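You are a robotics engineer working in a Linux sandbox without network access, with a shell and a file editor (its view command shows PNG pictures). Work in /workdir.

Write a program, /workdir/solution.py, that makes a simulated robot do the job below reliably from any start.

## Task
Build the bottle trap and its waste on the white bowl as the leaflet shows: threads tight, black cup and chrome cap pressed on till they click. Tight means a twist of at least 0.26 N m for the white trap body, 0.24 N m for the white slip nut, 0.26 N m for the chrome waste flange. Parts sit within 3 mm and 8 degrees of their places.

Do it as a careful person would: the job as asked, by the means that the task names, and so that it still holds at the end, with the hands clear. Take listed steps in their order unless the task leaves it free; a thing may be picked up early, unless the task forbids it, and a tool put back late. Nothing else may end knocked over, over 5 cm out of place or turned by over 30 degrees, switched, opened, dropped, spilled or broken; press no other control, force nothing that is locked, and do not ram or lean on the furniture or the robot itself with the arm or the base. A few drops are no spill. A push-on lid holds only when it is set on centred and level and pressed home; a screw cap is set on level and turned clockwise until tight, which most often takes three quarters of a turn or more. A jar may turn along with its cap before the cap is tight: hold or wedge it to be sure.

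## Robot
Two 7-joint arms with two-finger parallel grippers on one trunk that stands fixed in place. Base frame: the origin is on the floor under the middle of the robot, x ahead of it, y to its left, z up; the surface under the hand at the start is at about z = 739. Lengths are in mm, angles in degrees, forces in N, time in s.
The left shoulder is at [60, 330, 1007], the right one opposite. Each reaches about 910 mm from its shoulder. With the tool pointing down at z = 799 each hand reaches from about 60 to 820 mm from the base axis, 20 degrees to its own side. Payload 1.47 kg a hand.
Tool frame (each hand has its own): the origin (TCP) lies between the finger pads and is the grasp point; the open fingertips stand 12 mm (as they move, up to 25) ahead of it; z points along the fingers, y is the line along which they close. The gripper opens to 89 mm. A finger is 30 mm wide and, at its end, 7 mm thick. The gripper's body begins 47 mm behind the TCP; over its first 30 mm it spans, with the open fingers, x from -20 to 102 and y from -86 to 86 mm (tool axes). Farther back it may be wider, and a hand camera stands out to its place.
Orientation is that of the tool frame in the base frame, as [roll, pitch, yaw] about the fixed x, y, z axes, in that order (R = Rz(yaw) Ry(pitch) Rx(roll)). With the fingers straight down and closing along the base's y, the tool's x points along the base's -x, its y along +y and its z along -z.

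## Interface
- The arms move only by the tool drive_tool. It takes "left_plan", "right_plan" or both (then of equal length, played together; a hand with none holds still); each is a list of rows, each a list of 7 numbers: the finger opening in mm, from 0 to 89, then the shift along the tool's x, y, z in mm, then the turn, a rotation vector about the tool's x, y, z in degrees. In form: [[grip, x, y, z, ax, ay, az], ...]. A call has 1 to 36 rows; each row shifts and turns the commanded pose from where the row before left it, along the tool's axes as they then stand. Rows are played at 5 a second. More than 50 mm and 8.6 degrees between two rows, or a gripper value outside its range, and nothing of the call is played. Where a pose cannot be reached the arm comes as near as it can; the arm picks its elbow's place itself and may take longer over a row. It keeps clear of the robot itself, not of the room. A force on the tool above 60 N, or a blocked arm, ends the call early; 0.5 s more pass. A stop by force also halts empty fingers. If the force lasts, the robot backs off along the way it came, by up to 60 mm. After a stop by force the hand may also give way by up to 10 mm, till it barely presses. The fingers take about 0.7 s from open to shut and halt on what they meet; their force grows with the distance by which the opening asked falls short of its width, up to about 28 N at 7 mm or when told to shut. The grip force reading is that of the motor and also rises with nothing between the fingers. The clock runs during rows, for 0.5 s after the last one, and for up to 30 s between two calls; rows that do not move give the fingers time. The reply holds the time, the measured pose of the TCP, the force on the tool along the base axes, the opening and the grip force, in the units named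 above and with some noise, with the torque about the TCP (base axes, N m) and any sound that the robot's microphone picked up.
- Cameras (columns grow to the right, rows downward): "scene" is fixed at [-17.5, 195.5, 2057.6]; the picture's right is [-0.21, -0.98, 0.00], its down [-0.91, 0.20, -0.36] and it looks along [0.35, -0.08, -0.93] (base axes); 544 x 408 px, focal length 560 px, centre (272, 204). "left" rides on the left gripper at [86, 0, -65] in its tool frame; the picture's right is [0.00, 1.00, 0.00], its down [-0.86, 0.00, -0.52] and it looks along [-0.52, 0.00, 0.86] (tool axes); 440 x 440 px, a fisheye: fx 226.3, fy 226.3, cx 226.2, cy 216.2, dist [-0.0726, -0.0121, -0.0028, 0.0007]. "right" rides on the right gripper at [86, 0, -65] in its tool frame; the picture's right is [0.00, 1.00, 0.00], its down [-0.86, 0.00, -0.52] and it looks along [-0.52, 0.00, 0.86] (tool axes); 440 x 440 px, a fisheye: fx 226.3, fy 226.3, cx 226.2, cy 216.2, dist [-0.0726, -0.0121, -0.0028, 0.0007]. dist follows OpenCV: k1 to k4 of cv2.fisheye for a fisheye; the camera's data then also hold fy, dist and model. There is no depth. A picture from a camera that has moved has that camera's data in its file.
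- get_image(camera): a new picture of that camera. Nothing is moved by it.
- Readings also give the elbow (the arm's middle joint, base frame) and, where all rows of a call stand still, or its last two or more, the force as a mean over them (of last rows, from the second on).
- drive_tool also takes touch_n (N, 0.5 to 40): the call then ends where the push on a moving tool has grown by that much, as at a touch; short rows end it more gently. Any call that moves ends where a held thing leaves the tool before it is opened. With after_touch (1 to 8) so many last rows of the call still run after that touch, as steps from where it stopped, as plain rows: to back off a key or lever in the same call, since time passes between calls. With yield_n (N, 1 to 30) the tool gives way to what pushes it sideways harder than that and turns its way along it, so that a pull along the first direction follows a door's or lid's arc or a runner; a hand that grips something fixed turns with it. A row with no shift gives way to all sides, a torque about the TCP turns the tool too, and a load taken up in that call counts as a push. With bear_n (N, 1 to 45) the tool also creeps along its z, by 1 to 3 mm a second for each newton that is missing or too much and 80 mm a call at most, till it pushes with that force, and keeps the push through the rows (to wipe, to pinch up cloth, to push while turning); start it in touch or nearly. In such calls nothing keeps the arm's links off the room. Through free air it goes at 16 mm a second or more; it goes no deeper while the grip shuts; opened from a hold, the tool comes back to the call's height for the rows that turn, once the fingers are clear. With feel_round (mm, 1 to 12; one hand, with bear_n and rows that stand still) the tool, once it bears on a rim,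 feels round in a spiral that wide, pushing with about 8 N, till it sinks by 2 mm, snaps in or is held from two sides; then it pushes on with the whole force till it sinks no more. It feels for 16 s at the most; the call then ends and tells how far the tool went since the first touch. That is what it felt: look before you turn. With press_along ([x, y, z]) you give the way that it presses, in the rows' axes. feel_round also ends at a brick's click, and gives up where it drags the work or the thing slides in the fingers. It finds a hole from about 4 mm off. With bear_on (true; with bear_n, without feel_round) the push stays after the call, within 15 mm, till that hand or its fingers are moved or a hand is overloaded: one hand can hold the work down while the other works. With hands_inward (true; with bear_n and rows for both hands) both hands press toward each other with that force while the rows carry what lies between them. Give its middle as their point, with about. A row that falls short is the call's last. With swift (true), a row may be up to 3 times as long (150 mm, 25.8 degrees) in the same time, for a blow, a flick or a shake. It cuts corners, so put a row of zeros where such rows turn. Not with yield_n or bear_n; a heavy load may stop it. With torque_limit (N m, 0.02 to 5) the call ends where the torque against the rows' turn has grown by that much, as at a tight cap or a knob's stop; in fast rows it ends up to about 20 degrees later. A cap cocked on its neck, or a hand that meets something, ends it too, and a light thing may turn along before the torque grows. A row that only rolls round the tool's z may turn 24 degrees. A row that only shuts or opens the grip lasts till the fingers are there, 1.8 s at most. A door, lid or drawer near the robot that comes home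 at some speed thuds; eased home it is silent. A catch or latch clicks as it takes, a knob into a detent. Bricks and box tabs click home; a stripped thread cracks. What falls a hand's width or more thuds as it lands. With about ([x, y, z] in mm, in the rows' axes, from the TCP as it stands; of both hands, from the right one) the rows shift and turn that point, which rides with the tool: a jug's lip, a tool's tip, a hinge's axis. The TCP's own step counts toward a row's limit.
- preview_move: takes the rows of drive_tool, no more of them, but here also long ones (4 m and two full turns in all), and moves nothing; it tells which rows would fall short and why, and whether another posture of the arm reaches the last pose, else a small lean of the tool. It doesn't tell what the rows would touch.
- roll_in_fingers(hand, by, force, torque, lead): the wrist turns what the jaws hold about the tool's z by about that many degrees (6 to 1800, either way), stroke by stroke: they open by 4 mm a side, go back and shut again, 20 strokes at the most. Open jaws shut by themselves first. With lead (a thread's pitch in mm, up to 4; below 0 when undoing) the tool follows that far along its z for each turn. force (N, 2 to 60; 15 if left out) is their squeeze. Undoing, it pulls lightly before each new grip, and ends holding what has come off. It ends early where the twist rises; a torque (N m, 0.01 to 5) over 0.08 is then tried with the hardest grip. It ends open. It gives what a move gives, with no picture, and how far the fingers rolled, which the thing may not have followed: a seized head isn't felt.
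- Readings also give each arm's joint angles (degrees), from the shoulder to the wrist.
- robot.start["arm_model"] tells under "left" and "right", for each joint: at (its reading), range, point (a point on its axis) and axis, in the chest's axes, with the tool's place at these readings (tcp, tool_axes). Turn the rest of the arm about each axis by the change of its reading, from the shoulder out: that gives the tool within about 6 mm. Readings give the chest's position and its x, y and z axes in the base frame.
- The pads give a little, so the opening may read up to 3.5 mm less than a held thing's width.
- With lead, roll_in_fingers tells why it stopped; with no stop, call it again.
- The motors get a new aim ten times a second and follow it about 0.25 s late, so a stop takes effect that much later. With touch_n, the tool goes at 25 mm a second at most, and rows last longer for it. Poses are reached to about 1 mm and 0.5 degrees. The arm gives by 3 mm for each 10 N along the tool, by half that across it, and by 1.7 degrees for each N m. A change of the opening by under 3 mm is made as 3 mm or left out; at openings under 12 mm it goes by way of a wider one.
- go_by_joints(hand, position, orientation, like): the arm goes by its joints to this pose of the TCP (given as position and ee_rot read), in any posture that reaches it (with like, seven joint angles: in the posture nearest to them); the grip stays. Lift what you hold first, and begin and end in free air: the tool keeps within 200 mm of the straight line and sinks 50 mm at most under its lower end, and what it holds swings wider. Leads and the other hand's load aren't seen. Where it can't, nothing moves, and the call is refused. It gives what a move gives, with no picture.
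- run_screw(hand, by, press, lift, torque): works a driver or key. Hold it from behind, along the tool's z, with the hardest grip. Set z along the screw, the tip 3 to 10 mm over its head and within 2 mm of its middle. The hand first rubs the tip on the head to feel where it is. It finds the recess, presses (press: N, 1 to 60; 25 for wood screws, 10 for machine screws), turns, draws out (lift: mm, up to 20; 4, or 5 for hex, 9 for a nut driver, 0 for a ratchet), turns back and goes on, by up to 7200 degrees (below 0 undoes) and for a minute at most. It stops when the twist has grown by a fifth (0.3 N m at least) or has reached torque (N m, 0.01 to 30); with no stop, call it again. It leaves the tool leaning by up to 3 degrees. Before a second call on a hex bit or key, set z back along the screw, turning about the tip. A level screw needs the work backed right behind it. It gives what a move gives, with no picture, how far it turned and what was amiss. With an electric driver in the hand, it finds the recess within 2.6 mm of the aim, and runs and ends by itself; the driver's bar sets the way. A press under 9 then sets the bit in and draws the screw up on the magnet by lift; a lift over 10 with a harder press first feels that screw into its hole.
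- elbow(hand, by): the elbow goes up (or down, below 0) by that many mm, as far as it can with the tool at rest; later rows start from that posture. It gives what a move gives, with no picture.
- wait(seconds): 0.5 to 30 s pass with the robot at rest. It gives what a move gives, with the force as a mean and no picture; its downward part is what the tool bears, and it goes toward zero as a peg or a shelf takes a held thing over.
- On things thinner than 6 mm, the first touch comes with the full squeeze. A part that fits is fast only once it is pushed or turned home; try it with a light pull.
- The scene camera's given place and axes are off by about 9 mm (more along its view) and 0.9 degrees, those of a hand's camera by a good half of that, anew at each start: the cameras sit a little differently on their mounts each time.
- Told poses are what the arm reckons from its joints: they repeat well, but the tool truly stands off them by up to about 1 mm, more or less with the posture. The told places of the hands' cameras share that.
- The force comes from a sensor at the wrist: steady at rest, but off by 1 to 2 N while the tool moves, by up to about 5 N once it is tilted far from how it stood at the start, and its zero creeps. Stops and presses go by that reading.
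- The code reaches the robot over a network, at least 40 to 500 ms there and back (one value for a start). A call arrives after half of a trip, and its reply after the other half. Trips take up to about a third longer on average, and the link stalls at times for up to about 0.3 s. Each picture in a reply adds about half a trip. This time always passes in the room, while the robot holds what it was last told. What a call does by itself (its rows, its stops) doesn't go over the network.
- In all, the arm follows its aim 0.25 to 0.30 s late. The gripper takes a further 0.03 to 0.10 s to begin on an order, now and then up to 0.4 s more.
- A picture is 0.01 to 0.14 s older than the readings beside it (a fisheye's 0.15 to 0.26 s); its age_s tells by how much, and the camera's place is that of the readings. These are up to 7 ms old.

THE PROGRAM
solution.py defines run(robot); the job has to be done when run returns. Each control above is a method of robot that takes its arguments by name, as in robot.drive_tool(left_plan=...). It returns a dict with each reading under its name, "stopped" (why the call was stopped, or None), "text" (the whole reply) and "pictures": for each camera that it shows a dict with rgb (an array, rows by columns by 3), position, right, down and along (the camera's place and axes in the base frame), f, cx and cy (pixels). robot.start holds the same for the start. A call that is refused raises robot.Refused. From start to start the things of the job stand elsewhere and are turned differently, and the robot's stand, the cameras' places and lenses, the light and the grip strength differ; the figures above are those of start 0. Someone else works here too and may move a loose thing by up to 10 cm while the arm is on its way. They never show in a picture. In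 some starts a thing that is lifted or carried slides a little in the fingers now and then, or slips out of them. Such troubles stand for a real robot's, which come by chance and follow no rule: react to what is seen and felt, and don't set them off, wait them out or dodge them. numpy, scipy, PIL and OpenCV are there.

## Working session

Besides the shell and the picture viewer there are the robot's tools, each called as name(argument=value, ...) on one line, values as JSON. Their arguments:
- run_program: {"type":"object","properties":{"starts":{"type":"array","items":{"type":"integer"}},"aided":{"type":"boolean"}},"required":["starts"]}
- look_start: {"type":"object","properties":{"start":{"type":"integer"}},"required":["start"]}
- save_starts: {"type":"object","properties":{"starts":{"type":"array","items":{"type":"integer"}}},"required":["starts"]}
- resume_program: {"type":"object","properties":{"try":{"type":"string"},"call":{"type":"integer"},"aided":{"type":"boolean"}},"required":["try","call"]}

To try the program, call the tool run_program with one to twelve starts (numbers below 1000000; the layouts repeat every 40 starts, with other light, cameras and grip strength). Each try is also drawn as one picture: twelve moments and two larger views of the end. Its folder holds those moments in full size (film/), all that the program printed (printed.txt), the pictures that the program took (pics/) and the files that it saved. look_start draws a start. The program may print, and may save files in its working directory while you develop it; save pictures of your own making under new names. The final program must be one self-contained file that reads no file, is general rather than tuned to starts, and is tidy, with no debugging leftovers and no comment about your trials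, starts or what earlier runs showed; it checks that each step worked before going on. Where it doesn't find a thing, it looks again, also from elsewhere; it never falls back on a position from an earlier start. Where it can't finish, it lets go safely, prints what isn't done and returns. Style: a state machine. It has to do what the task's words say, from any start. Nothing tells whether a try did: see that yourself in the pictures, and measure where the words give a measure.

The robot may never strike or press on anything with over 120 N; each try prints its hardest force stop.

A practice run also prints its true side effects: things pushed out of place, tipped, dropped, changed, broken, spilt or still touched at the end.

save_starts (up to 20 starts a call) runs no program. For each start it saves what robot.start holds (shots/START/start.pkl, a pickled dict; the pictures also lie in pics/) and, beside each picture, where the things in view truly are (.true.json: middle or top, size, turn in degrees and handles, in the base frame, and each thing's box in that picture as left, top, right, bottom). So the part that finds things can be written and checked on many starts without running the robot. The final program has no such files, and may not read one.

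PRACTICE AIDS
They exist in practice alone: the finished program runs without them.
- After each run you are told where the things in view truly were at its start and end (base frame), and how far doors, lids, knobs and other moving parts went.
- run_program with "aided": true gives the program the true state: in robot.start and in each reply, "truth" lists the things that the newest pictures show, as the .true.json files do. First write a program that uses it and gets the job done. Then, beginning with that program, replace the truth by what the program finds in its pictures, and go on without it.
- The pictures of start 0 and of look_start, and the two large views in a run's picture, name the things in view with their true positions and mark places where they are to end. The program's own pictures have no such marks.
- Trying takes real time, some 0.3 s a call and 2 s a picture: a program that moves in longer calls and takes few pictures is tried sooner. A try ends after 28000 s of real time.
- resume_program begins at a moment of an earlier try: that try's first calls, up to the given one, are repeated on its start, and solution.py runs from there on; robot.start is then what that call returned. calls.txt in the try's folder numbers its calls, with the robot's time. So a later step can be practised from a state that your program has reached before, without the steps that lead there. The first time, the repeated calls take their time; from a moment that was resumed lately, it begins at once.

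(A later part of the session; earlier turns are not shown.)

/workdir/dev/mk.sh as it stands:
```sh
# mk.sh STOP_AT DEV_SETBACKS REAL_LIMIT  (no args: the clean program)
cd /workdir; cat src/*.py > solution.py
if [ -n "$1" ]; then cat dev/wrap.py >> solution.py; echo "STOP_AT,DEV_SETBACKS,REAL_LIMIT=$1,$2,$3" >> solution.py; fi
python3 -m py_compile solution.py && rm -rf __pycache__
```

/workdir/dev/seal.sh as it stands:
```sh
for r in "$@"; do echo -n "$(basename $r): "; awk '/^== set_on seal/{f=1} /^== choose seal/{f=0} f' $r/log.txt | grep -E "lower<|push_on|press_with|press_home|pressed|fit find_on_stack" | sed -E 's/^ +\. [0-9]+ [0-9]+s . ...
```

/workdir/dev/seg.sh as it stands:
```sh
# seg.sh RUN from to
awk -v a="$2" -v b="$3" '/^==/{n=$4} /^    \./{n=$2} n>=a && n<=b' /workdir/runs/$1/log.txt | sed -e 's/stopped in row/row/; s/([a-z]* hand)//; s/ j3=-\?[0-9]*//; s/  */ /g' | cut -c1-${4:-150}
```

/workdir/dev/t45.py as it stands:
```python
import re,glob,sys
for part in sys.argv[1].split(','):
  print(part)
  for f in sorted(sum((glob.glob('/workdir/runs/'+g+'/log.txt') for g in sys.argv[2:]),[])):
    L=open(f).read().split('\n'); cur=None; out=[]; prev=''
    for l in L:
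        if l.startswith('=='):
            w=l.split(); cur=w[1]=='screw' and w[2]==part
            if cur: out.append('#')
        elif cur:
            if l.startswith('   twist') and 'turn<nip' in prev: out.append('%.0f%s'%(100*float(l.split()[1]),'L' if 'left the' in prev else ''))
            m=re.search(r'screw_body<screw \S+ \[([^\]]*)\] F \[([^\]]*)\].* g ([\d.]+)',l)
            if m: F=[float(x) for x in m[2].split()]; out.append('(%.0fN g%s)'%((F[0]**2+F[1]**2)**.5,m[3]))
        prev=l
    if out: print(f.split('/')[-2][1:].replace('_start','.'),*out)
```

```bash
cd /workdir/dev; sh seal.sh ../runs/054_* | cut -c1-200; python3 t45.py body '054*' | cut -c1-220; sh seg.sh 054_start3019 240 330 135 | grep -v -e '^   fit' | head -120
```

```text
054_start1014: 835.1/0.6 834.7/11.6 834.5/18.2 834.3/25.8 829.5/26. 828.6/39.2 828.5/42.6 829.3/2.6 [0.91 dz-0.5] 
054_start1020: 840.5/0.5 838.5/8.2 835.3/15.4 834.9/25.2 835.1/33.2 835.5/0.8 [0.89 dz-0.1] 
054_start1075: 826.9/0.4 825.9/12.3 825.6/18.5 823.6/23.4 821.9/30.4 821.5/38.3 821.9/0.8 [0.91 dz-0.6] 
054_start2000: 827.4/1.9 824.3/8.6 824.1/19.9 824./26.3 823.8/33.4 824.2/1.3 [0.88 dz-0.4] 
054_start2022: 839.8/0.5 837.4/10.5 830.5/10.3 819.9/10.7 813./22.6 807.7/32.7 802.5/41.1 803./3.5 [0.90 dz-0.3] 
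054_start3014: 833.9/2.8 829.8/7.3 829.5/19.8 829.4/27. 829.3/34.5 829.6/1.2 [0.90 dz-0.8] 
054_start3019: 835.5/2.9 831.1/5.2 830.9/19.1 830.8/26.3 830.7/33.2 831./2.5 [0.82 dz-1.] 
054_start3022: 839.6/0.9 838.6/13.5 838.3/19.5 837./24.6 835.9/32.3 834./38.9 833.8/50.4 834.3/1.1 [0.85 dz-1.5] 
body
54.1014 # (1N g43.2) (19N g44.8) 42 48 (4N g42.4) (4N g45.6) (0N g42.4) (0N g42.4)
54.1020 # (1N g43.5) (19N g44.8) -2L 29 35 42 44 (2N g50.7) (1N g61.6)
54.1075 # (0N g43.6) (16N g44.4) 1L 26 32 34 1 13 20 35 28 33 (0N g46.8) (2N g46.8) (0N g62.0)
54.2000 # (2N g43.1) (17N g44.5) 11L 31 41 22 12 1L 46 23 1 (4N g47.3) (1N g62.4)
54.2022 # (1N g42.8) (17N g44.8) 5 17 -4L 24 23 22 28 29 28 29 20 21 31 45 46 (2N g50.4) (0N g61.9)
54.3014 # (3N g42.8) (17N g44.4) 44 48 (3N g44.8) (6N g44.8) (2N g42.4) (2N g42.4)
54.3019 # (0N g42.8) (14N g44.6) 22 2L -1L 8 10 9 8 9 8 7 10 11 (0N g44.3) (0N g44.3) # (2N g43.2) (14N g44.3) 30 29 27 23 17 18 15 7 19 31 32 28 27 15 25 21 20 (4N g43.9) (1N g41.8)
54.3022 # (1N g42.4) (19N g43.6) 15 22 24 -12L -6L 11 11 -1L 25 29 2L 27 38 42 (1N g45.2) (0N g43.2) (0N g43.2)
 . 240 504s l reach_in<descend 5 [534.6 31.8 863. ] F [ 0.1 -0.5 0.4] Tz 0.00 g 66.2 
 twist 0.01 turned 1167
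 . 241 505s l set_grip<bear 1 [535.1 31.5 863.6] F [-0.4 -0.3 3.1] Tz -0.02 g 51.8 
 . 242 507s r set_grip<go 1 [ 360.1 -439.1 1087. ] F [0.2 0. 0.1] Tz 0.00 g 42.5 
 . 243 510s r go<approach J [444.9 -70.7 900.1] F [0.3 0.3 0.5] Tz 0.02 g 42.5 dq2
 . 244 513s r go<approach 7 [504.2 -31. 830.3] F [0.3 0.4 0.6] Tz 0.01 g 42.5 
 . 245 515s r reach_in<screw_body 9 [513.8 -10.6 792.3] F [0.3 0.5 0.1] Tz 0.00 g 42.5 
 . 246 517s r screw_body<screw 7 [516.9 -5.6 792.4] F [0.4 0.1 0.3] Tz 0.00 g 42.8 row 6 : TOUCH
 . 247 519s l bear<screw_body 3 [535.3 31.8 863.9] F [-0.3 1.5 10.7] Tz -0.01 g 51.8 
 . 248 522s r screw_body<screw 6 [518.2 -2.1 792.3] F [ -2.7 -14.2 0.4] Tz -0.15 g 44.6 
 . 249 523s l turn<nip 1 [535.9 34.4 863.1] F [ 0.7 4.1 11.7] Tz 0.22 g 52.6 
 twist 0.22 turned 1170
 . 250 525s l turn<nip 1 [536.2 34.8 862.8] F [ 0.3 -0.1 0.4] Tz 0.02 g 52.6 row 1 : the held thing left the tool
 twist 0.02 turned 1171
 . 251 527s l bear<turn 3 [536. 33.9 862.7] F [ 1.7 3. 10.2] Tz 0.01 g 52.6 
 . 252 529s l turn<nip 1 [536.2 34.1 862.7] F [-0.1 0. 0.7] Tz -0.01 g 52.6 row 1 : the held thing left the tool
 twist -0.01 turned 1173
 . 253 531s l bear<turn 3 [536. 32.7 863.3] F [0.6 1. 0.4] Tz -0.01 g 52.6 row 3 : the held thing left the tool
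 . 254 533s l bear<turn 3 [535.8 32.6 863. ] F [ 0.7 1.7 11. ] Tz -0.02 g 52.6 
 . 255 534s l turn<nip 1 [535.9 32.7 862.8] F [ 1.4 1.3 10.1] Tz 0.08 g 52.6 
 twist 0.08 turned 1176
 . 256 535s l turn<nip 1 [536. 32.6 862.8] F [1. 2.5 9.8] Tz 0.10 g 52.6 
 twist 0.10 turned 1179
 . 257 536s l turn<nip 1 [535.8 32.7 862.8] F [1.9 1.3 9. ] Tz 0.09 g 52.6 
 twist 0.09 turned 1182
 . 258 537s l turn<nip 1 [535.8 32.7 862.9] F [2.2 1.2 8.7] Tz 0.08 g 52.6 
 twist 0.08 turned 1185
 . 259 539s l turn<nip 1 [536.1 32.8 862.8] F [0.9 2.2 9.9] Tz 0.09 g 52.6 
 twist 0.09 turned 1188
 . 260 540s l turn<nip 1 [536.2 32.7 862.8] F [0.9 3.1 9.8] Tz 0.08 g 52.6 
 twist 0.08 turned 1191
 . 261 541s l turn<nip 1 [535.9 32.7 862.8] F [1.7 2.6 9.2] Tz 0.07 g 52.6 
 twist 0.07 turned 1194
 . 262 542s l turn<nip 1 [535.8 32.7 862.8] F [1.5 1.5 8.7] Tz 0.10 g 52.6 
 twist 0.10 turned 1197
 . 263 544s l turn<nip 1 [536. 32.6 862.8] F [0.8 2.5 9.4] Tz 0.11 g 52.6 
 twist 0.11 turned 1200
 . 264 545s r screw_body<screw 1 [517.8 -2.7 793.5] F [ 0.3 -0.4 -0.1] Tz -0.03 g 44.3 
 . 265 546s r screw_body<screw 2 [513.8 -11.3 792.5] F [0. 0.4 0.3] Tz -0.02 g 44.3 
 . 266 548s r back_out<screw_body 4 [501.6 -35.4 826.6] F [0. 0.5 0.1] Tz -0.02 g 44.3 
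 . 267 550s r go<park 4 [442.2 -74.9 897.1] F [0.6 0.3 0. ] Tz 0.03 g 44.3 
 . 268 554s r go<park J [ 360.8 -438.6 1087.1] F [-0.1 0.3 0.1] Tz 0.00 g 44.3 dq1
 . 269 556s l bear<release 2 [534.9 32.1 862.8] F [-0.5 1.9 1.2] Tz -0.01 g 52.6 
 . 270 557s l set_grip<release 1 [534.5 31.3 862.9] F [-0.1 -0.3 0. ] Tz -0.02 g 65.5 
SCREW: the white trap body doesn't get tight
== recover body 270 557s real 1036
 . 271 559s l back_out<recover 6 [534.8 31.5 942.5] F [-0.4 -0.4 0.1] Tz -0.02 g 65.5 
== inspect body 271 559s real 1037
 . 272 561s l go<look_at J [534.5 31.7 938.4] F [-0.4 -0.5 -0.3] Tz -0.02 g 65.5 dq1
 . 275 566s l go<look_at J [534.7 31. 938.5] F [ 0. -0.5 -0.3] Tz -0.01 g 65.5 dq1
 outlet 0.75 yaw 67 true [541.0, 46.0, 840.0] z43 yaw66 t0 bowl yaw-106 t0 body yaw66
 fit find_on_stack body 0.76 moved [ 0.2 -0.6 -0.9] true [541.0, 46.0, 840.0] z43 yaw66 t0 err [0.8 0.2 0.6] t0.6 yaw67 bowl yaw-106 t0
 fit find_on_stack body 0.76 moved [ 0.1 -0.6 -6.7] true [541.0, 46.0, 840.0] z43 yaw66 t0 err [0.8 0.2 0.8] t0.6 yaw67 bowl yaw-106 t0
 fit find_on_stack body 0.51 moved [ 0.5 -0.6 -4.5] true [541.0, 46.0, 840.0] z43 yaw66 t0 err [1.4 0.4 8.9] t0.9 yaw67 bowl yaw-106 t0
 fit find_on_stack body 0.45 moved [ 0.1 0.1 -0.8] true [541.0, 46.0, 840.0] z43 yaw66 t0 err [ 0.9 0.6 18.8] t0.2 yaw67 bowl yaw-106 t
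== screw body 277 567s real 1046
 . 278 571s l set_grip<go 1 [534.7 31.1 938.4] F [-0.3 -0.4 -0.1] Tz -0.01 g 53.6 
 . 279 576s l go<approach J [536.5 33.3 943.2] F [-0.4 -0.2 0.2] Tz -0.01 g 53.6 dq0
 wrench left 0 4.09023252572635 292.0902325257264
 . 280 579s l reach_in<descend 11 [536.5 33.5 888. ] F [-0.1 -0.4 -0.2] Tz 0.00 g 53.6 
 twist -0.00 turned 1200
 . 281 580s l set_grip<bear 1 [536.5 33.4 888.4] F [-0.2 -0.4 0.2] Tz -0.01 g 42.1 
 . 282 582s l bear<turn 4 [536.1 33.1 885.6] F [ 0.4 0. 15.7] Tz 0.00 g 42.1 
 . 283 583s l turn<run_on 20 [536. 33.4 885.7] F [-1. 0.6 0.8] Tz -0.02 g 42.1 row 2 : the torque grew by the amount asked
 . 284 592s l turn<screw_body 36 [536.7 33.7 887.3] F [-0.1 -0.1 0.5] Tz -0.02 g 42.1 
 . 285 593s l bear<release 1 [536.7 33.7 886.2] F [-0.5 -0.6 0. ] Tz -0.02 g 42.1 
 . 286 594s l set_grip<release 1 [536.6 33.4 887.3] F [-0.1 -0.5 0.1] Tz -0.01 g 54.0 
 . 287 598s l roll<go_round 13 [536.5 33.5 886.8] F [-0.5 -0.6 0. ] Tz -0.02 g 54.0 
 twist -0.02 turned 1488
 . 288 600s l set_grip<bear 1 [536.4 33.4 886.9] F [-0.1 -0.3 0. ] Tz -0.02 g 42.1 
 . 289 602s l turn<screw_body 6 [536.4 33.5 887.1] F [-0.3 0.5 0.1] Tz 0.00 g 42.1 
 . 290 603s l bear<release 1 [536.3 33.6 886.9] F [-0.4 0.3 0. ] Tz -0.01 g 42.1 
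 . 291 604s l set_grip<release 1 [536.3 33.6 886.9] F [ 0. -0.1 0.3] Tz -0.01 g 54.0 
 . 292 606s l roll<go_round 1 [536.2 33.7 886.8] F [-0.2 -0.4 -0.2] Tz -0.01 g 54.0 
 . 293 607s l set_grip<change_hold 1 [536.2 33.7 886.8] F [-0.3 -0.2 0.1] Tz -0.01 g 65.9 
 . 294 609s l reach_in<descend 5 [536.6 33.5 863. ] F [-0.1 0.2 -0.3] Tz -0.01 g 65.9 
 twist 0.01 turned 1533
 . 295 611s l set_grip<bear 1 [536.8 33.4 863.5] F [ 0. -0.1 -0.4] Tz -0.01 g 51.8 
 . 296 614s r go<approach J [446. -70.8 896.8] F [0.1 0.5 0.4] Tz 0.00 g 44.3 dq2
 . 297 617s r go<approach 7 [504.1 -31.9 825.9] F [0. 0.5 0.2] Tz -0.03 g 44.3 
 . 298 620s r reach_in<screw_body 9 [515.4 -8.8 790.2] F [0.1 0.3 0.3] Tz 0.00 g 44.3 
 . 299 622s r screw_body<screw 7 [518.6 -2.1 790.7] F [-1.3 -2. 1.3] Tz 0.02 g 43.2 row 7 : TOUCH
 . 300 624s l bear<screw_body 3 [536.7 34. 863.2] F [-0.9 1.9 10.4] Tz -0.03 g 51.8 
 . 301 626s r screw_body<screw 6 [520.8 2.2 790.8] F [ -4.3 -13.7 -0.6] Tz -0.14 g 44.3 
 . 302 628s l turn<nip 1 [537.8 37.3 862.6] F [1.4 4.6 9.4] Tz 0.29 g 51.8 
 twist 0.30 turned 1536
 . 303 629s l turn<nip 1 [537.5 37.1 862.5] F [1.2 5.7 9.7] Tz 0.28 g 52.6 
 twist 0.29 turned 1537
 . 304 630s l turn<nip 1 [537.8 37.1 862.7] F [1. 4.5 9.7] Tz 0.26 g 52.6 
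 twist 0.27 turned 1539
 . 305 631s l turn<nip 1 [537.4 36.9 862.5] F [1.9 3.9 9.2] Tz 0.22 g 52.6 
 twist 0.23 turned 1540
 . 306 632s l turn<nip 1 [537.4 36.3 862.2] F [0.7 4. 9.2] Tz 0.16 g 52.6 
 twist 0.17 turned 1542
 . 307 634s l turn<nip 1 [537.1 35.8 862.1] F [0.5 4.7 9.4] Tz 0.17 g 51.8 
 twist 0.18 turned 1543
 . 308 635s l turn<nip 1 [536.8 35.4 862.1] F [-0.9 3.5 10.1] Tz 0.14 g 51.8 
 twist 0.15 turned 1545
 . 309 636s l turn<nip 1 [536.5 35.6 861.8] F [-0.6 3.5 9.2] Tz 0.06 g 51.5 
 twist 0.07 turned 1546
 . 310 637s l turn<nip 1 [535.9 35.5 861.8] F [-1.6 2.6 8.6] Tz 0.18 g 51.5 
 twist 0.19 turned 1549
 . 311 638s l turn<nip 1 [536. 35.4 861.7] F [-2. 3. 8.8] Tz 0.30 g 51.1 
 twist 0.31 turned 1551
 . 312 640s l turn<nip 1 [535.7 35.3 861.7] F [-2.7 4.2 9.4] Tz 0.31 g 51.1 
 twist 0.32 turned 1552
 . 313 641s l turn<nip 1 [535.8 35.8 861.8] F [-1.8 4. 9.2] Tz 0.27 g 51.1 
 twist 0.28 turned 1554
 . 314 642s l turn<nip 1 [535.9 36.4 861.8] F [-2. 3.7 8.7] Tz 0.26 g 51.5 
 twist 0.27 turned 1555
 . 315 643s l turn<nip 1 [536. 36.4 861.9] F [-2.2 4.4 9.3] Tz 0.13 g 51.5 
 twist 0.15 turned 1557
 . 316 644s l turn<nip 1 [535.5 36.2 861.7] F [-1.1 3.8 9.3] Tz 0.24 g 51.5 
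 twist 0.25 turned 1558
 . 317 645s l turn<nip 1 [535.9 36.3 861.9] F [-3.3 4.9 9.8] Tz 0.19 g 51.5 
 twist 0.21 turned 1560
 . 318 647s l turn<nip 1 [535.4 36.6 861.7] F [-3.3 5. 11.3] Tz 0.18 g 51.5 
 twist 0.20 turned 1561
 . 319 648s r screw_body<screw 2 [522.5 5.7 792.5] F [-2.1 -2.9 1.1] Tz -0.04 g 43.9 
 . 320 650s r screw_body<screw 4 [515.9 -7.8 791.9] F [0.4 1.3 2.1] Tz 0.00 g 41.8 
```

```bash
cd /workdir/dev; awk '/^== grasp seal/{f=1} /^== choose seal/{if(f)exit} f' ../runs/054_start2022/log.txt | sed 's/ j3=-\?[0-9]*//; s/  */ /g' | cut -c1-150;  awk '/^== set_on seal/{f=1} /^== choose seal/{if(f)exit} f' ../runs/051_start2022/log.txt | sed 's/ j3=-\?[0-9]*//; s/  */ /g' | grep push_on | cut -c1-150
```

```text
== grasp seal 121 250s real 300
 . 122 252s r set_grip<go 1 [310.4 -39.7 855.6] F [ 0.3 -1.2 -0.6] Tz 0.00 g 40.1 
 . 123 254s r go<approach J [309.9 -39.6 834.2] F [ 0.5 -0.5 0.2] Tz 0.01 g 40.1 dq7
 fit is_at seal 0.83 moved [-0. -0.3 -0. ] true [310.0, -40.0, 762.0] z-1 yaw36 t0 err [-1. -1. 1.1] t0.0 yaw0
 refine seal 0.88 true [310.0, -40.0, 762.0] z-1 yaw36 t0 err [-1. -0.9 1.1] t0.0 yaw0
 . 126 258s r set_grip<grasp 1 [310. -39.5 834.5] F [ 0.5 -0.7 0.1] Tz 0.01 g 0.0 
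 . 127 261s r reach_in<grasp 10 [310.3 -39.2 785.2] F [ 0.4 -0.8 0. ] Tz 0.00 g 0.0 
 . 128 263s r set_grip<grasp 1 [310.2 -39.3 785.2] F [ 0.4 -0.7 0. ] Tz 0.00 g 18.4 
 . 129 264s r back_out<grasp 4 [310.6 -39.2 833.5] F [ 0.9 -1.1 0. ] Tz 0.01 g 18.4 
 fit see_load seal 0.84 moved [ 0.7 0.1 -0.1] true [310.0, -40.0, 811.0] z47 yaw39 t0 err [ 0. -0.7 0.2] t0.2 yaw0
 fit see_load seal 0.84 moved [ 0.5 -0. -0.5] true [310.0, -40.0, 811.0] z47 yaw39 t0 err [-0.2 -0.8 -0.2] t0.3 yaw0
 fit see_load seal 0.85 moved [ 0.5 -0. -0.5] true [310.0, -40.0, 811.0] z47 yaw39 t0 err [-0.2 -0.8 -0.2] t0.4 yaw0
 load right lean 0 State.SET_ON
== set_on seal 131 266s real 320
 . 132 269s r go<approach 3 [310. -39.9 912.9] F [ 0.4 -0.6 -0.2] Tz 0.00 g 18.4 
 . 133 271s r go<approach J [493.5 -75.9 897.9] F [ 0.4 -0.7 -0.3] Tz 0.00 g 18.4 dq0
 . 134 273s r go<approach 3 [494.4 -76.1 858.7] F [ 0.6 -0.7 -0.5] Tz 0.00 g 18.4 
 fit see_load seal 0.85 moved [ 0.1 -0.1 -0. ] true [494.0, -77.0, 836.0] z72 yaw39 t0 err [-0. -0.4 0.4] t0.3 yaw-0
 fit see_load seal 0.86 moved [ 0.1 -0.2 -0. ] true [494.0, -77.0, 836.0] z72 yaw39 t0 err [-0. -0.5 0.3] t0.3 yaw-0
 fit see_load seal 0.86 moved [ 0.1 -0.2 -0. ] true [494.0, -77.0, 836.0] z72 yaw39 t0 err [-0. -0.5 0.4] t0.3 yaw-0
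 support 0.75 [ 0. -0.4 -0. ] true [494.0, -77.0, 786.0] z-1 yaw-85 t0 err [-0.5 -1.1 0.6] t0.0 yaw0
 . 137 277s r set_on<run 3 [493.3 -77. 844.6] F [ 0.1 -1.1 -0.3] Tz 0.01 g 18.4 
 . 138 279s r lower<set_on 4 [494. -77.2 839.8] F [ 0. -1. 0.5] Tz 0.01 g 18.4 stopped in row 4 (right hand): TOUCH
 . 139 281s r bear<push_on 3 [493.6 -77.7 837.4] F [ 1.3 -0.8 10.5] Tz -0.06 g 19.2 
 . 140 282s r bear<push_on 2 [492.8 -78.8 830.5] F [ 2.7 -1.6 10.3] Tz 0.01 g 19.6 
 . 141 284s r bear<push_on 3 [491.1 -78.9 819.9] F [ 2.4 0.1 10.7] Tz 0.00 g 17.7 
 . 142 285s r bear<push_on 4 [492.9 -77.9 813. ] F [ 2.4 0. 22.6] Tz 0.01 g 16.7 
 . 143 287s r bear<push_on 3 [492.5 -77. 807.7] F [ 1.2 0.6 32.7] Tz 0.02 g 11.6 
 . 144 288s r bear<push_on 3 [492.7 -77. 802.5] F [ 0.1 -0.5 41.1] Tz 0.00 g 11.6 
 . 145 291s r bear<push_on 8 [493.2 -77.1 803. ] F [-2. -1.4 3.5] Tz 0.00 g 11.6 
 . 146 292s r set_grip<let_go 1 [493.5 -77.4 802. ] F [-0.1 -0.9 -0.4] Tz 0.00 g 0.0 
 . 147 295s r back_out<let_go 6 [494. -77.3 875.2] F [ 0.1 -0.8 -0.2] Tz 0.01 g 0.0 
== check seal 147 295s real 380
 . 148 296s r go<look_at J [494.5 -76.6 872.8] F [ 0.5 -0.4 -0.1] Tz 0.00 g 0.0 dq3
 . 151 301s r go<look_at J [494.4 -76.8 872.9] F [ 0.3 -0.7 0.2] Tz -0.01 g 0.0 dq2
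 fit find_on_stack seal 0.90 moved [-0.9 -0. -0.3] true [493.0, -77.0, 813.0] z49 yaw60 t1 err [-0.5 -1.1 -0.2] t0.4 yaw0
 . 139 276s r bear<push_on 3 [494.5 -76. 839.6] F [ 0.3 -0.8 10.2] Tz 0.00 g 18.4 
 . 140 277s r bear<push_on 2 [494.6 -76. 839.5] F [-0.6 -0.6 18.3] Tz 0.00 g 18.1 
 . 141 279s r bear<push_on 2 [494.9 -75.8 839.3] F [-1.2 -1.7 26. ] Tz 0.01 g 18.4 
 . 142 280s r bear<push_on 2 [494.3 -76.2 835.6] F [ 0.9 -0.1 27.4] Tz -0.01 g 18.1 
 . 143 282s r bear<push_on 6 [494.6 -76.3 836.1] F [ 0.2 -1.3 0.9] Tz 0.00 g 18.8 
```

```bash
cd /workdir/dev; sh mk.sh 12 14 7000
```

```text
(no output)
```

run_program(starts=[3024,3025,3026,3027,3028,3029,3030,3031,3032,3033,3034,3035])

```text
start 3024: the program ran to its end; ended at 1434 s after 824 calls; force stops 0; side effects: none; picture: runs/055_start3024/film.png
truly, at the start (base frame, mm): green bowl seal middle [537.0, 66.0, 763.0], turned -4.0 degrees; grey inlet pipe middle [585.0, -59.0, 806.0], turned -166.0 degrees; blue cone washer middle [621.0, 247.0, 763.0], turned 111.0 degrees; yellow basin gasket middle [754.0, -309.0, 764.0], turned -89.0 degrees; teal hair catcher middle [552.0, -150.0, 780.0], turned -16.0 degrees; white trap body middle [773.0, 264.0, 775.0], turned 23.0 degrees; white slip nut middle [458.0, -115.0, 765.0], turned -161.0 degrees; black waste cup middle [695.0, -206.0, 781.0], turned 96.0 degrees; chrome waste flange middle [594.0, -298.0, 774.0], turned -167.0 degrees; chrome waste cap middle [600.0, -220.0, 768.0], turned 93.0 degrees; trap parts board middle [613.0, -25.0, 762.0], turned -85.0 degrees; white trap bowl middle [658.0, -22.0, 786.0], turned -85.0 degrees
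truly, at the end (base frame, mm): grey inlet pipe middle [656.0, -23.0, 904.0], turned 13.0 degrees; blue cone washer middle [656.0, -22.0, 888.0], turned -54.0 degrees; yellow basin gasket middle [656.0, -23.0, 981.0], turned -100.0 degrees; teal hair catcher middle [656.0, -23.0, 985.0], turned -62.0 degrees; white trap body middle [657.0, -36.0, 844.0], turned -87.0 degrees; white slip nut middle [656.0, -22.0, 886.0], turned 103.0 degrees; black waste cup middle [656.0, -23.0, 956.0], turned 35.0 degrees; chrome waste flange middle [656.0, -23.0, 976.0], turned 122.0 degrees; chrome waste cap middle [656.0, -23.0, 1007.0], turned 63.0 degrees
END built 10 t=1434 real=3264 screw(body)@297: the white trap body doesn't get tight | grasp(cup)@567: the black waste cup has moved | locate(cup)@573: the black waste cup has moved

start 3025: the program ran to its end; ended at 1157 s after 706 calls; force stops 0; side effects: none; picture: runs/055_start3025/film.png
truly, at the start (base frame, mm): green bowl seal middle [371.0, 77.0, 753.0], turned 89.0 degrees; grey inlet pipe middle [577.0, -23.0, 796.0], turned -123.0 degrees; blue cone washer middle [286.0, 249.0, 753.0], turned -110.0 degrees; yellow basin gasket middle [599.0, -192.0, 754.0], turned -29.0 degrees; teal hair catcher middle [384.0, -153.0, 771.0], turned -171.0 degrees; white trap body middle [466.0, 350.0, 769.0], turned 41.0 degrees; white slip nut middle [387.0, -17.0, 759.0], turned -47.0 degrees; black waste cup middle [548.0, 94.0, 772.0], turned -21.0 degrees; chrome waste flange middle [477.0, -151.0, 765.0], turned 1.0 degrees; chrome waste cap middle [436.0, -288.0, 758.0], turned -143.0 degrees; white trap bowl middle [507.0, 9.0, 777.0], turned -83.0 degrees; trap parts board middle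 [463.0, 4.0, 752.0], turned -83.0 degrees
truly, at the end (base frame, mm): grey inlet pipe middle [508.0, 10.0, 894.0], turned -147.0 degrees; yellow basin gasket middle [508.0, 10.0, 971.0], turned -28.0 degrees; teal hair catcher middle [508.0, 10.0, 976.0], turned -126.0 degrees; white trap body middle [510.0, -3.0, 835.0], turned -84.0 degrees; white slip nut middle [508.0, 10.0, 877.0], turned -123.0 degrees; black waste cup middle [508.0, 10.0, 947.0], turned -5.0 degrees; chrome waste flange middle [508.0, 10.0, 967.0], turned -26.0 degrees; chrome waste cap middle [508.0, 10.0, 997.0], turned -158.0 degrees
END built 10 t=1157 real=2644

start 3026: the program ran to its end; ended at 1519 s after 736 calls; force stops 0; side effects: none; picture: runs/055_start3026/film.png
truly, at the start (base frame, mm): green bowl seal middle [403.0, 74.0, 741.0], turned 120.0 degrees; grey inlet pipe middle [616.0, 43.0, 787.0], turned 59.0 degrees; blue cone washer middle [695.0, 209.0, 744.0], turned 129.0 degrees; yellow basin gasket middle [418.0, -260.0, 745.0], turned 84.0 degrees; teal hair catcher middle [583.0, -247.0, 761.0], turned -178.0 degrees; white trap body middle [549.0, 261.0, 761.0], turned 44.0 degrees; white slip nut middle [440.0, -158.0, 749.0], turned -77.0 degrees; black waste cup middle [611.0, -332.0, 762.0], turned 85.0 degrees; chrome waste flange middle [549.0, -166.0, 755.0], turned 24.0 degrees; chrome waste cap middle [533.0, -335.0, 748.0], turned 20.0 degrees; white trap bowl middle [608.0, -48.0, 767.0], turned -89.0 degrees; trap parts board middle [563.0, -49.0, 743.0], turned -89.0 degrees; trap leaflet middle [845.0, -77.0, 863.0], turned -84.0 degrees
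truly, at the end (base frame, mm): grey inlet pipe middle [609.0, -48.0, 885.0], turned -138.0 degrees; blue cone washer middle [609.0, -48.0, 869.0], turned -15.0 degrees; yellow basin gasket middle [609.0, -48.0, 962.0], turned 126.0 degrees; teal hair catcher middle [609.0, -49.0, 966.0], turned 165.0 degrees; white trap body middle [609.0, -62.0, 825.0], turned -90.0 degrees; white slip nut middle [609.0, -48.0, 867.0], turned 125.0 degrees; black waste cup middle [609.0, -48.0, 937.0], turned 131.0 degrees; chrome waste flange middle [609.0, -48.0, 957.0], turned 13.0 degrees; chrome waste cap middle [609.0, -49.0, 987.0], turned 96.0 degrees
END built 10 t=1519 real=3306 screw(body)@250: the white trap body doesn't get tight

start 3027: the program ran to its end; ended at 1209 s after 678 calls; force stops 0; side effects: none; picture: runs/055_start3027/film.png
truly, at the start (base frame, mm): green bowl seal middle [323.0, 118.0, 747.0], turned -40.0 degrees; grey inlet pipe middle [419.0, -43.0, 790.0], turned -41.0 degrees; blue cone washer middle [425.0, 337.0, 747.0], turned 69.0 degrees; yellow basin gasket middle [593.0, -175.0, 748.0], turned 59.0 degrees; teal hair catcher middle [384.0, -272.0, 765.0], turned -149.0 degrees; white trap body middle [309.0, 275.0, 766.0], turned -85.0 degrees; white slip nut middle [423.0, 78.0, 753.0], turned -58.0 degrees; black waste cup middle [527.0, -85.0, 766.0], turned -118.0 degrees; chrome waste flange middle [432.0, -158.0, 759.0], turned 59.0 degrees; chrome waste cap middle [472.0, -237.0, 752.0], turned -88.0 degrees; white trap bowl middle [518.0, 30.0, 771.0], turned -88.0 degrees; trap parts board middle [473.0, 28.0, 746.0], turned -88.0 degrees
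truly, at the end (base frame, mm): grey inlet pipe middle [518.0, 30.0, 888.0], turned -73.0 degrees; yellow basin gasket middle [518.0, 30.0, 965.0], turned 103.0 degrees; teal hair catcher middle [518.0, 30.0, 970.0], turned -89.0 degrees; white trap body middle [518.0, 16.0, 829.0], turned -91.0 degrees; white slip nut middle [518.0, 30.0, 871.0], turned -159.0 degrees; black waste cup middle [518.0, 30.0, 941.0], turned -91.0 degrees; chrome waste flange middle [518.0, 30.0, 961.0], turned 72.0 degrees; chrome waste cap middle [518.0, 30.0, 991.0], turned -88.0 degrees
END built 10 t=1209 real=2455 grasp(gasket)@490: the yellow basin gasket has moved | locate(gasket)@496: the yellow basin gasket has moved

start 3028: the program ran to its end; ended at 1433 s after 794 calls; force stops 0; side effects: none; picture: runs/055_start3028/film.png
truly, at the start (base frame, mm): green bowl seal middle [577.0, 76.0, 749.0], turned -95.0 degrees; grey inlet pipe middle [683.0, 59.0, 792.0], turned 47.0 degrees; blue cone washer middle [547.0, 265.0, 749.0], turned -56.0 degrees; yellow basin gasket middle [661.0, -335.0, 750.0], turned 42.0 degrees; teal hair catcher middle [603.0, -241.0, 767.0], turned -95.0 degrees; white trap body middle [698.0, 199.0, 769.0], turned -63.0 degrees; white slip nut middle [493.0, -194.0, 755.0], turned -104.0 degrees; black waste cup middle [761.0, 66.0, 768.0], turned -167.0 degrees; chrome waste flange middle [586.0, -146.0, 761.0], turned -116.0 degrees; chrome waste cap middle [550.0, -315.0, 754.0], turned 121.0 degrees; trap parts board middle [628.0, -29.0, 748.0], turned -96.0 degrees; white trap bowl middle [673.0, -34.0, 773.0], turned -96.0 degrees
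truly, at the end (base frame, mm): grey inlet pipe middle [672.0, -34.0, 890.0], turned -81.0 degrees; yellow basin gasket middle [672.0, -34.0, 967.0], turned 40.0 degrees; white trap body middle [671.0, -47.0, 831.0], turned -96.0 degrees; white slip nut middle [672.0, -34.0, 873.0], turned 17.0 degrees; black waste cup middle [672.0, -34.0, 943.0], turned -169.0 degrees; chrome waste flange middle [672.0, -34.0, 963.0], turned 152.0 degrees; chrome waste cap middle [672.0, -34.0, 993.0], turned -135.0 degrees
END built 10 t=1432 real=3048 grasp(gasket)@522: the yellow basin gasket has moved | locate(gasket)@528: the yellow basin gasket has moved | grasp(cap)@705: the chrome waste cap has slipped out

start 3029: the program ran to its end; ended at 1715 s after 1042 calls; force stops 0; side effects: none; picture: runs/055_start3029/film.png
truly, at the start (base frame, mm): green bowl seal middle [339.0, 40.0, 746.0], turned 179.0 degrees; grey inlet pipe middle [256.0, 174.0, 780.0], turned 90.0 degrees; blue cone washer middle [419.0, 255.0, 746.0], turned 115.0 degrees; yellow basin gasket middle [523.0, -23.0, 747.0], turned -90.0 degrees; teal hair catcher middle [444.0, -109.0, 763.0], turned -89.0 degrees; white trap body middle [485.0, 407.0, 763.0], turned 159.0 degrees; white slip nut middle [440.0, -13.0, 751.0], turned -114.0 degrees; black waste cup middle [535.0, -208.0, 764.0], turned -122.0 degrees; chrome waste flange middle [353.0, -43.0, 757.0], turned -86.0 degrees; chrome waste cap middle [379.0, -146.0, 751.0], turned 15.0 degrees; white trap bowl middle [476.0, 75.0, 769.0], turned -86.0 degrees; trap parts board middle [432.0, 72.0, 745.0], turned -86.0 degrees; trap leaflet middle [752.0, 66.0, 865.0], turned -86.0 degrees
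truly, at the end (base frame, mm): grey inlet pipe middle [394.0, -107.0, 762.0], turned 76.0 degrees; blue cone washer middle [471.0, 58.0, 873.0], turned 52.0 degrees; yellow basin gasket middle [455.0, -153.0, 770.0], turned -99.0 degrees; teal hair catcher middle [513.0, 103.0, 760.0], turned -96.0 degrees; white trap body middle [473.0, 51.0, 828.0], turned -90.0 degrees; white slip nut middle [471.0, 59.0, 872.0], turned -90.0 degrees; black waste cup middle [436.0, -138.0, 767.0], turned -117.0 degrees; chrome waste flange middle [452.0, -150.0, 769.0], turned -124.0 degrees; chrome waste cap middle [378.0, -148.0, 751.0], turned 16.0 degrees
END built 8 t=1715 real=3170 grasp(washer)@321: the blue cone washer has moved | locate(washer)@327: the blue cone washer has gone | set_on(catcher)@724: the teal hair catcher doesn't go on | locate(catcher)@738: the teal hair catcher has moved | check(catcher)@772: the teal hair catcher isn't seen at its place | grasp(catcher)@835: the fingers have missed the teal hair catcher | grasp(catcher)@842: there is no way to take the teal hair catcher | grasp(catcher)@933: there is no way to take the teal hair catcher | grasp(catcher)@1033: the fingers have missed the teal hair catcher | grasp(catcher)@1040: there is no way to take the teal hair catcher

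start 3030: the program ran to its end; ended at 1274 s after 806 calls; force stops 0; side effects: none; picture: runs/055_start3030/film.png
truly, at the start (base frame, mm): green bowl seal middle [614.0, -157.0, 750.0], turned 172.0 degrees; grey inlet pipe middle [629.0, -234.0, 793.0], turned 131.0 degrees; blue cone washer middle [445.0, 207.0, 750.0], turned -119.0 degrees; yellow basin gasket middle [369.0, -134.0, 751.0], turned -55.0 degrees; teal hair catcher middle [415.0, -221.0, 767.0], turned -96.0 degrees; white trap body middle [601.0, 194.0, 770.0], turned -84.0 degrees; white slip nut middle [419.0, -12.0, 755.0], turned 14.0 degrees; black waste cup middle [634.0, 51.0, 768.0], turned 83.0 degrees; chrome waste flange middle [492.0, -168.0, 761.0], turned -145.0 degrees; chrome waste cap middle [513.0, -267.0, 755.0], turned 77.0 degrees; trap parts board middle [519.0, -35.0, 749.0], turned -96.0 degrees; white trap bowl middle [563.0, -39.0, 773.0], turned -96.0 degrees
truly, at the end (base frame, mm): grey inlet pipe middle [564.0, -40.0, 891.0], turned 6.0 degrees; yellow basin gasket middle [564.0, -40.0, 968.0], turned -82.0 degrees; teal hair catcher middle [565.0, -40.0, 972.0], turned -50.0 degrees; white trap body middle [562.0, -54.0, 831.0], turned -96.0 degrees; white slip nut middle [564.0, -41.0, 873.0], turned -180.0 degrees; black waste cup middle [564.0, -40.0, 943.0], turned 85.0 degrees; chrome waste flange middle [564.0, -40.0, 963.0], turned -171.0 degrees; chrome waste cap middle [565.0, -40.0, 994.0], turned 63.0 degrees
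END built 10 t=1274 real=2626 locate(washer)@322: the blue cone washer has gone | locate(washer)@372: the blue cone washer has gone

start 3031: the program ran to its end; ended at 1455 s after 708 calls; force stops 0; side effects: none; picture: runs/055_start3031/film.png
truly, at the start (base frame, mm): green bowl seal middle [735.0, 43.0, 756.0], turned 44.0 degrees; grey inlet pipe middle [623.0, 21.0, 799.0], turned -116.0 degrees; blue cone washer middle [527.0, 187.0, 756.0], turned -176.0 degrees; yellow basin gasket middle [751.0, -105.0, 757.0], turned -65.0 degrees; teal hair catcher middle [557.0, -187.0, 773.0], turned 73.0 degrees; white trap body middle [681.0, 308.0, 771.0], turned 36.0 degrees; white slip nut middle [481.0, -142.0, 761.0], turned 63.0 degrees; black waste cup middle [572.0, -431.0, 765.0], turned 120.0 degrees; chrome waste flange middle [630.0, -175.0, 767.0], turned 162.0 degrees; chrome waste cap middle [543.0, -320.0, 760.0], turned -34.0 degrees; trap parts board middle [615.0, -42.0, 755.0], turned -84.0 degrees; white trap bowl middle [660.0, -37.0, 779.0], turned -84.0 degrees
truly, at the end (base frame, mm): green bowl seal middle [659.0, -41.0, 806.0], turned 60.0 degrees; grey inlet pipe middle [659.0, -40.0, 896.0], turned 55.0 degrees; yellow basin gasket middle [659.0, -41.0, 973.0], turned -136.0 degrees; teal hair catcher middle [660.0, -40.0, 978.0], turned 44.0 degrees; white trap body middle [660.0, -54.0, 837.0], turned -85.0 degrees; white slip nut middle [659.0, -40.0, 879.0], turned 152.0 degrees; black waste cup middle [659.0, -40.0, 949.0], turned 121.0 degrees; chrome waste flange middle [659.0, -40.0, 969.0], turned 110.0 degrees; chrome waste cap middle [660.0, -40.0, 999.0], turned -64.0 degrees
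END built 10 t=1455 real=2840

start 3032: the program ran to its end; ended at 2070 s after 1193 calls; force stops 0; side effects: none; picture: runs/055_start3032/film.png
truly, at the start (base frame, mm): green bowl seal middle [294.0, -8.0, 745.0], turned -98.0 degrees; grey inlet pipe middle [317.0, 97.0, 788.0], turned -137.0 degrees; blue cone washer middle [378.0, 258.0, 745.0], turned -109.0 degrees; yellow basin gasket middle [312.0, -406.0, 737.0], turned 103.0 degrees; teal hair catcher middle [303.0, -285.0, 763.0], turned -108.0 degrees; white trap body middle [526.0, 280.0, 764.0], turned -38.0 degrees; white slip nut middle [240.0, -134.0, 748.0], turned -104.0 degrees; black waste cup middle [500.0, -120.0, 764.0], turned 65.0 degrees; chrome waste flange middle [393.0, -174.0, 757.0], turned -13.0 degrees; chrome waste cap middle [412.0, -284.0, 750.0], turned 99.0 degrees; white trap bowl middle [448.0, -19.0, 769.0], turned -91.0 degrees; trap parts board middle [403.0, -19.0, 744.0], turned -91.0 degrees; trap leaflet middle [721.0, -38.0, 864.0], turned -85.0 degrees
truly, at the end (base frame, mm): grey inlet pipe middle [448.0, -22.0, 886.0], turned 154.0 degrees; blue cone washer middle [447.0, -21.0, 870.0], turned 92.0 degrees; yellow basin gasket middle [447.0, -22.0, 963.0], turned -148.0 degrees; teal hair catcher middle [303.0, -286.0, 763.0], turned -108.0 degrees; white trap body middle [444.0, -34.0, 827.0], turned -106.0 degrees; white slip nut middle [448.0, -21.0, 869.0], turned -22.0 degrees; black waste cup middle [448.0, -22.0, 939.0], turned 177.0 degrees; chrome waste flange middle [448.0, -22.0, 959.0], turned 21.0 degrees; chrome waste cap middle [412.0, -286.0, 750.0], turned 98.0 degrees
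END built 7 t=2070 real=4448 set_on(nut)@471: the white slip nut doesn't go on | set_down(nut)@478: something is under the white slip nut | aim_outlet(flange)@962: there is no progress with the chrome waste flange | aim_outlet(flange)@993: there is no progress with the chrome waste flange | aim_outlet(flange)@1023: there is no progress with the chrome waste flange | aim_outlet(flange)@1057: there is no progress with the chrome waste flange | aim_outlet(flange)@1090: there is no progress with the chrome waste flange | aim_outlet(flange)@1123: there is no progress with the chrome waste flange | aim_outlet(flange)@1155: there is no progress with the chrome waste flange | aim_outlet(flange)@1192: there is no progress with the chrome waste flange

start 3033: the program ran to its end; ended at 1198 s after 726 calls; force stops 0; side effects: none; picture: runs/055_start3033/film.png
truly, at the start (base frame, mm): green bowl seal middle [414.0, -198.0, 753.0], turned 62.0 degrees; grey inlet pipe middle [324.0, -151.0, 796.0], turned 104.0 degrees; blue cone washer middle [340.0, 142.0, 753.0], turned 7.0 degrees; yellow basin gasket middle [484.0, -400.0, 754.0], turned 109.0 degrees; teal hair catcher middle [300.0, -359.0, 770.0], turned 6.0 degrees; white trap body middle [557.0, 227.0, 766.0], turned 121.0 degrees; white slip nut middle [549.0, 9.0, 758.0], turned -124.0 degrees; black waste cup middle [406.0, -490.0, 762.0], turned 70.0 degrees; chrome waste flange middle [334.0, -217.0, 764.0], turned -94.0 degrees; chrome waste cap middle [424.0, -300.0, 757.0], turned 72.0 degrees; white trap bowl middle [471.0, -116.0, 776.0], turned -94.0 degrees; trap parts board middle [426.0, -113.0, 752.0], turned -94.0 degrees
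truly, at the end (base frame, mm): grey inlet pipe middle [471.0, -115.0, 894.0], turned -65.0 degrees; yellow basin gasket middle [472.0, -116.0, 971.0], turned 110.0 degrees; teal hair catcher middle [471.0, -115.0, 975.0], turned 11.0 degrees; white trap body middle [470.0, -129.0, 834.0], turned -94.0 degrees; white slip nut middle [471.0, -115.0, 876.0], turned -89.0 degrees; black waste cup middle [471.0, -115.0, 946.0], turned 86.0 degrees; chrome waste flange middle [471.0, -115.0, 966.0], turned -90.0 degrees; chrome waste cap middle [471.0, -115.0, 996.0], turned 72.0 degrees
END built 10 t=1198 real=2670 calibrate(seal)@57: the bowl isn't to be seen

start 3034: the program ran to its end; ended at 1274 s after 773 calls; force stops 0; side effects: none; picture: runs/055_start3034/film.png
truly, at the start (base frame, mm): green bowl seal middle [644.0, -23.0, 763.0], turned 11.0 degrees; grey inlet pipe middle [503.0, -91.0, 806.0], turned -172.0 degrees; blue cone washer middle [649.0, 200.0, 763.0], turned 168.0 degrees; yellow basin gasket middle [429.0, -380.0, 764.0], turned -33.0 degrees; teal hair catcher middle [522.0, -184.0, 781.0], turned -126.0 degrees; white trap body middle [452.0, 207.0, 783.0], turned -137.0 degrees; white slip nut middle [368.0, 18.0, 767.0], turned -166.0 degrees; black waste cup middle [635.0, -377.0, 782.0], turned 92.0 degrees; chrome waste flange middle [430.0, -234.0, 775.0], turned 176.0 degrees; chrome waste cap middle [540.0, -369.0, 768.0], turned 32.0 degrees; white trap bowl middle [575.0, -78.0, 787.0], turned -87.0 degrees; trap parts board middle [530.0, -80.0, 762.0], turned -87.0 degrees
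truly, at the end (base frame, mm): grey inlet pipe middle [574.0, -78.0, 904.0], turned 37.0 degrees; yellow basin gasket middle [574.0, -78.0, 981.0], turned -39.0 degrees; teal hair catcher middle [574.0, -78.0, 986.0], turned -97.0 degrees; white trap body middle [575.0, -92.0, 845.0], turned -90.0 degrees; white slip nut middle [574.0, -78.0, 886.0], turned -7.0 degrees; black waste cup middle [574.0, -78.0, 957.0], turned 89.0 degrees; chrome waste flange middle [574.0, -78.0, 977.0], turned 149.0 degrees; chrome waste cap middle [574.0, -78.0, 1007.0], turned 32.0 degrees
END built 10 t=1274 real=2688 set_on(flange)@615: the chrome waste flange doesn't go on

start 3035: the program ran to its end; ended at 1329 s after 767 calls; force stops 0; side effects: none; picture: runs/055_start3035/film.png
truly, at the start (base frame, mm): green bowl seal middle [559.0, 120.0, 750.0], turned -68.0 degrees; grey inlet pipe middle [454.0, 135.0, 784.0], turned -86.0 degrees; blue cone washer middle [482.0, 222.0, 750.0], turned -118.0 degrees; yellow basin gasket middle [558.0, -8.0, 751.0], turned 17.0 degrees; teal hair catcher middle [583.0, -226.0, 767.0], turned -137.0 degrees; white trap body middle [730.0, 268.0, 769.0], turned -86.0 degrees; white slip nut middle [679.0, 128.0, 755.0], turned -64.0 degrees; black waste cup middle [714.0, -48.0, 768.0], turned 21.0 degrees; chrome waste flange middle [628.0, -91.0, 761.0], turned -152.0 degrees; chrome waste cap middle [650.0, -239.0, 754.0], turned -86.0 degrees; trap parts board middle [640.0, 26.0, 749.0], turned -86.0 degrees; white trap bowl middle [685.0, 30.0, 773.0], turned -86.0 degrees
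truly, at the end (base frame, mm): grey inlet pipe middle [684.0, 30.0, 891.0], turned -129.0 degrees; yellow basin gasket middle [685.0, 30.0, 968.0], turned -15.0 degrees; teal hair catcher middle [684.0, 31.0, 972.0], turned -121.0 degrees; white trap body middle [686.0, 17.0, 831.0], turned -88.0 degrees; white slip nut middle [685.0, 30.0, 873.0], turned 7.0 degrees; black waste cup middle [684.0, 30.0, 943.0], turned -39.0 degrees; chrome waste flange middle [684.0, 30.0, 963.0], turned 164.0 degrees; chrome waste cap middle [684.0, 31.0, 993.0], turned -145.0 degrees
END built 10 t=1329 real=2914 press(pipe)@329: the left arm was stopped: stopped in row 4 (left hand): the arm was blocked (hand on something outside); the commanded pose is now th
```

```bash
cd /workdir/dev; sh seg.sh 055_start3029 655 730 175 | awk '/lower<set_on/{c++; if(c>8 && c<50) next} {print}' | head -90
```

```text
 . 655 1126s l set_grip<go 1 [ 444.3 -110.4 857.6] F [1.4 0.5 0.7] Tz 0.00 g 39.9 
 . 656 1128s l go<approach J [ 443.9 -109.4 846.4] F [1.1 0.7 1. ] Tz 0.00 g 39.9 dq1
 fit is_at catcher 0.85 moved [-0.3 -0. -0. ] 
 refine catcher 0.85 
 . 659 1131s l set_grip<grasp 1 [ 443.9 -109.6 846.6] F [0.9 0.7 0.9] Tz 0.00 g 26.1 
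 . 660 1133s l reach_in<grasp 10 [ 443.1 -110.8 797.8] F [1.4 0.7 1.2] Tz -0.01 g 26.1 
 . 661 1134s l set_grip<grasp 1 [ 443. -110.7 797.7] F [1.3 0.5 1. ] Tz -0.01 g 7.9 
 . 662 1136s l back_out<grasp 4 [ 443.4 -110.1 846.5] F [1.1 0.5 0.4] Tz 0.00 g 7.9 
 fit see_load catcher 0.88 moved [0.1 0.1 0. ] 
 fit see_load catcher 0.91 moved [ 0.3 -0.2 0.9] 
 fit see_load catcher 0.91 moved [ 0.3 -0.2 0.9] 
 load left lean 0 State.SET_ON
== set_on catcher 664 1137s real 2303
 . 665 1140s l go<approach 4 [ 428.4 -179.4 917.7] F [1.1 0.4 0.8] Tz -0.02 g 7.9 
 . 666 1142s l go<approach J [ 475. 72.5 1068.1] F [1.7 1. 0.6] Tz -0.01 g 7.9 dq8
 . 667 1144s l go<approach 2 [ 476. 73.9 1048.2] F [0.9 0.5 1. ] Tz -0.02 g 7.9 
 fit see_load catcher 0.83 moved [ 0. -0. -0.] 
 fit see_load catcher 0.84 moved [-0.2 0.1 -0.7] 
 fit see_load catcher 0.84 moved [-0.2 0.1 -0.7] 
 support 0.76 [ 0.5 -0.2 -0.1] 
 . 670 1146s l set_on<run 3 [ 475.9 73.3 1036. ] F [1.4 0.8 0.8] Tz 0.00 g 7.9 
 . 671 1149s l lower<set_on 17 [ 476.5 73.4 1022. ] F [1. 0.8 1.9] Tz -0.01 g 7.9 row 10 : TOUCH
 . 672 1150s l lower<set_on 10 [ 476.3 73.3 1022. ] F [1.2 0.7 1.9] Tz 0.01 g 7.6 row 4 : TOUCH
 . 673 1152s l lower<set_on 2 [ 477.4 73.8 1023.2] F [ 1.4 0.9 -1.3] Tz 0.00 g 7.6 
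 . 674 1153s l lower<set_on 11 [ 478.1 73.1 1021.9] F [0.7 1. 1.3] Tz -0.01 g 7.6 row 5 : TOUCH
 . 675 1154s l lower<set_on 2 [ 476. 74.8 1023. ] F [ 1.1 0.8 -0.9] Tz -0.01 g 7.6 
 . 676 1156s l lower<set_on 11 [ 476.6 74.4 1022.1] F [1.5 0.4 1.4] Tz 0.00 g 7.6 row 6 : TOUCH
 . 677 1157s l lower<set_on 2 [ 474.2 75. 1022.9] F [ 1.2 0.8 -0.9] Tz 0.00 g 7.6 
 . 678 1159s l lower<set_on 11 [ 475.8 74.2 1022.3] F [1.7 0.5 1.8] Tz 0.00 g 7.6 row 5 : TOUCH
 . 720 1216s l lower<set_on 11 [ 476.4 70.6 1022.2] F [2. 0.8 0.9] Tz -0.02 g 7.6 row 5 : TOUCH
 . 721 1217s l lower<set_on 2 [ 477. 70.9 1023.7] F [ 1.2 1. -0.4] Tz 0.00 g 7.6 
 . 722 1219s l lower<set_on 11 [ 478. 70.5 1022. ] F [1.2 0.4 1.2] Tz -0.01 g 7.6 row 5 : TOUCH
 . 723 1220s l lower<set_on 2 [ 477.6 72.5 1023.4] F [ 1.2 0.7 -0.5] Tz 0.00 g 7.6 
 . 724 1221s l lower<set_on 11 [ 478.5 72.1 1022.2] F [0.8 0.5 1. ] Tz -0.01 g 7.6 row 5 : TOUCH
SET_ON: the teal hair catcher doesn't go on
== recover catcher 724 1221s real 2648
 . 725 1222s l back_out<recover 2 [ 478. 73.1 1048.4] F [ 1.5 0.4 -0.3] Tz -0.02 g 7.6 
== set_down catcher 725 1222s real 2652
 . 726 1224s l go<approach 1 [ 478. 72.8 1067.7] F [ 1. 0.5 -0.2] Tz 0.00 g 7.6 
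 . 727 1226s l go<approach J [ 487.8 -180.9 918.2] F [1. 0.5 0.2] Tz -0.01 g 7.9 dq2 heard: thud, thud
 . 728 1229s l go<approach 7 [ 482.9 -111.4 846.6] F [1.2 0.7 0.7] Tz 0.00 g 7.9 
 . 729 1230s l set_down<run 2 [ 483.5 -111.4 819.2] F [1. 0.9 0.5] Tz -0.01 g 7.9 
 . 730 1234s l set_down<run 12 [ 483.7 -111.6 798.7] F [1. 1.3 1.3] Tz 0.00 g 7.9 row 12 : TOUCH
```

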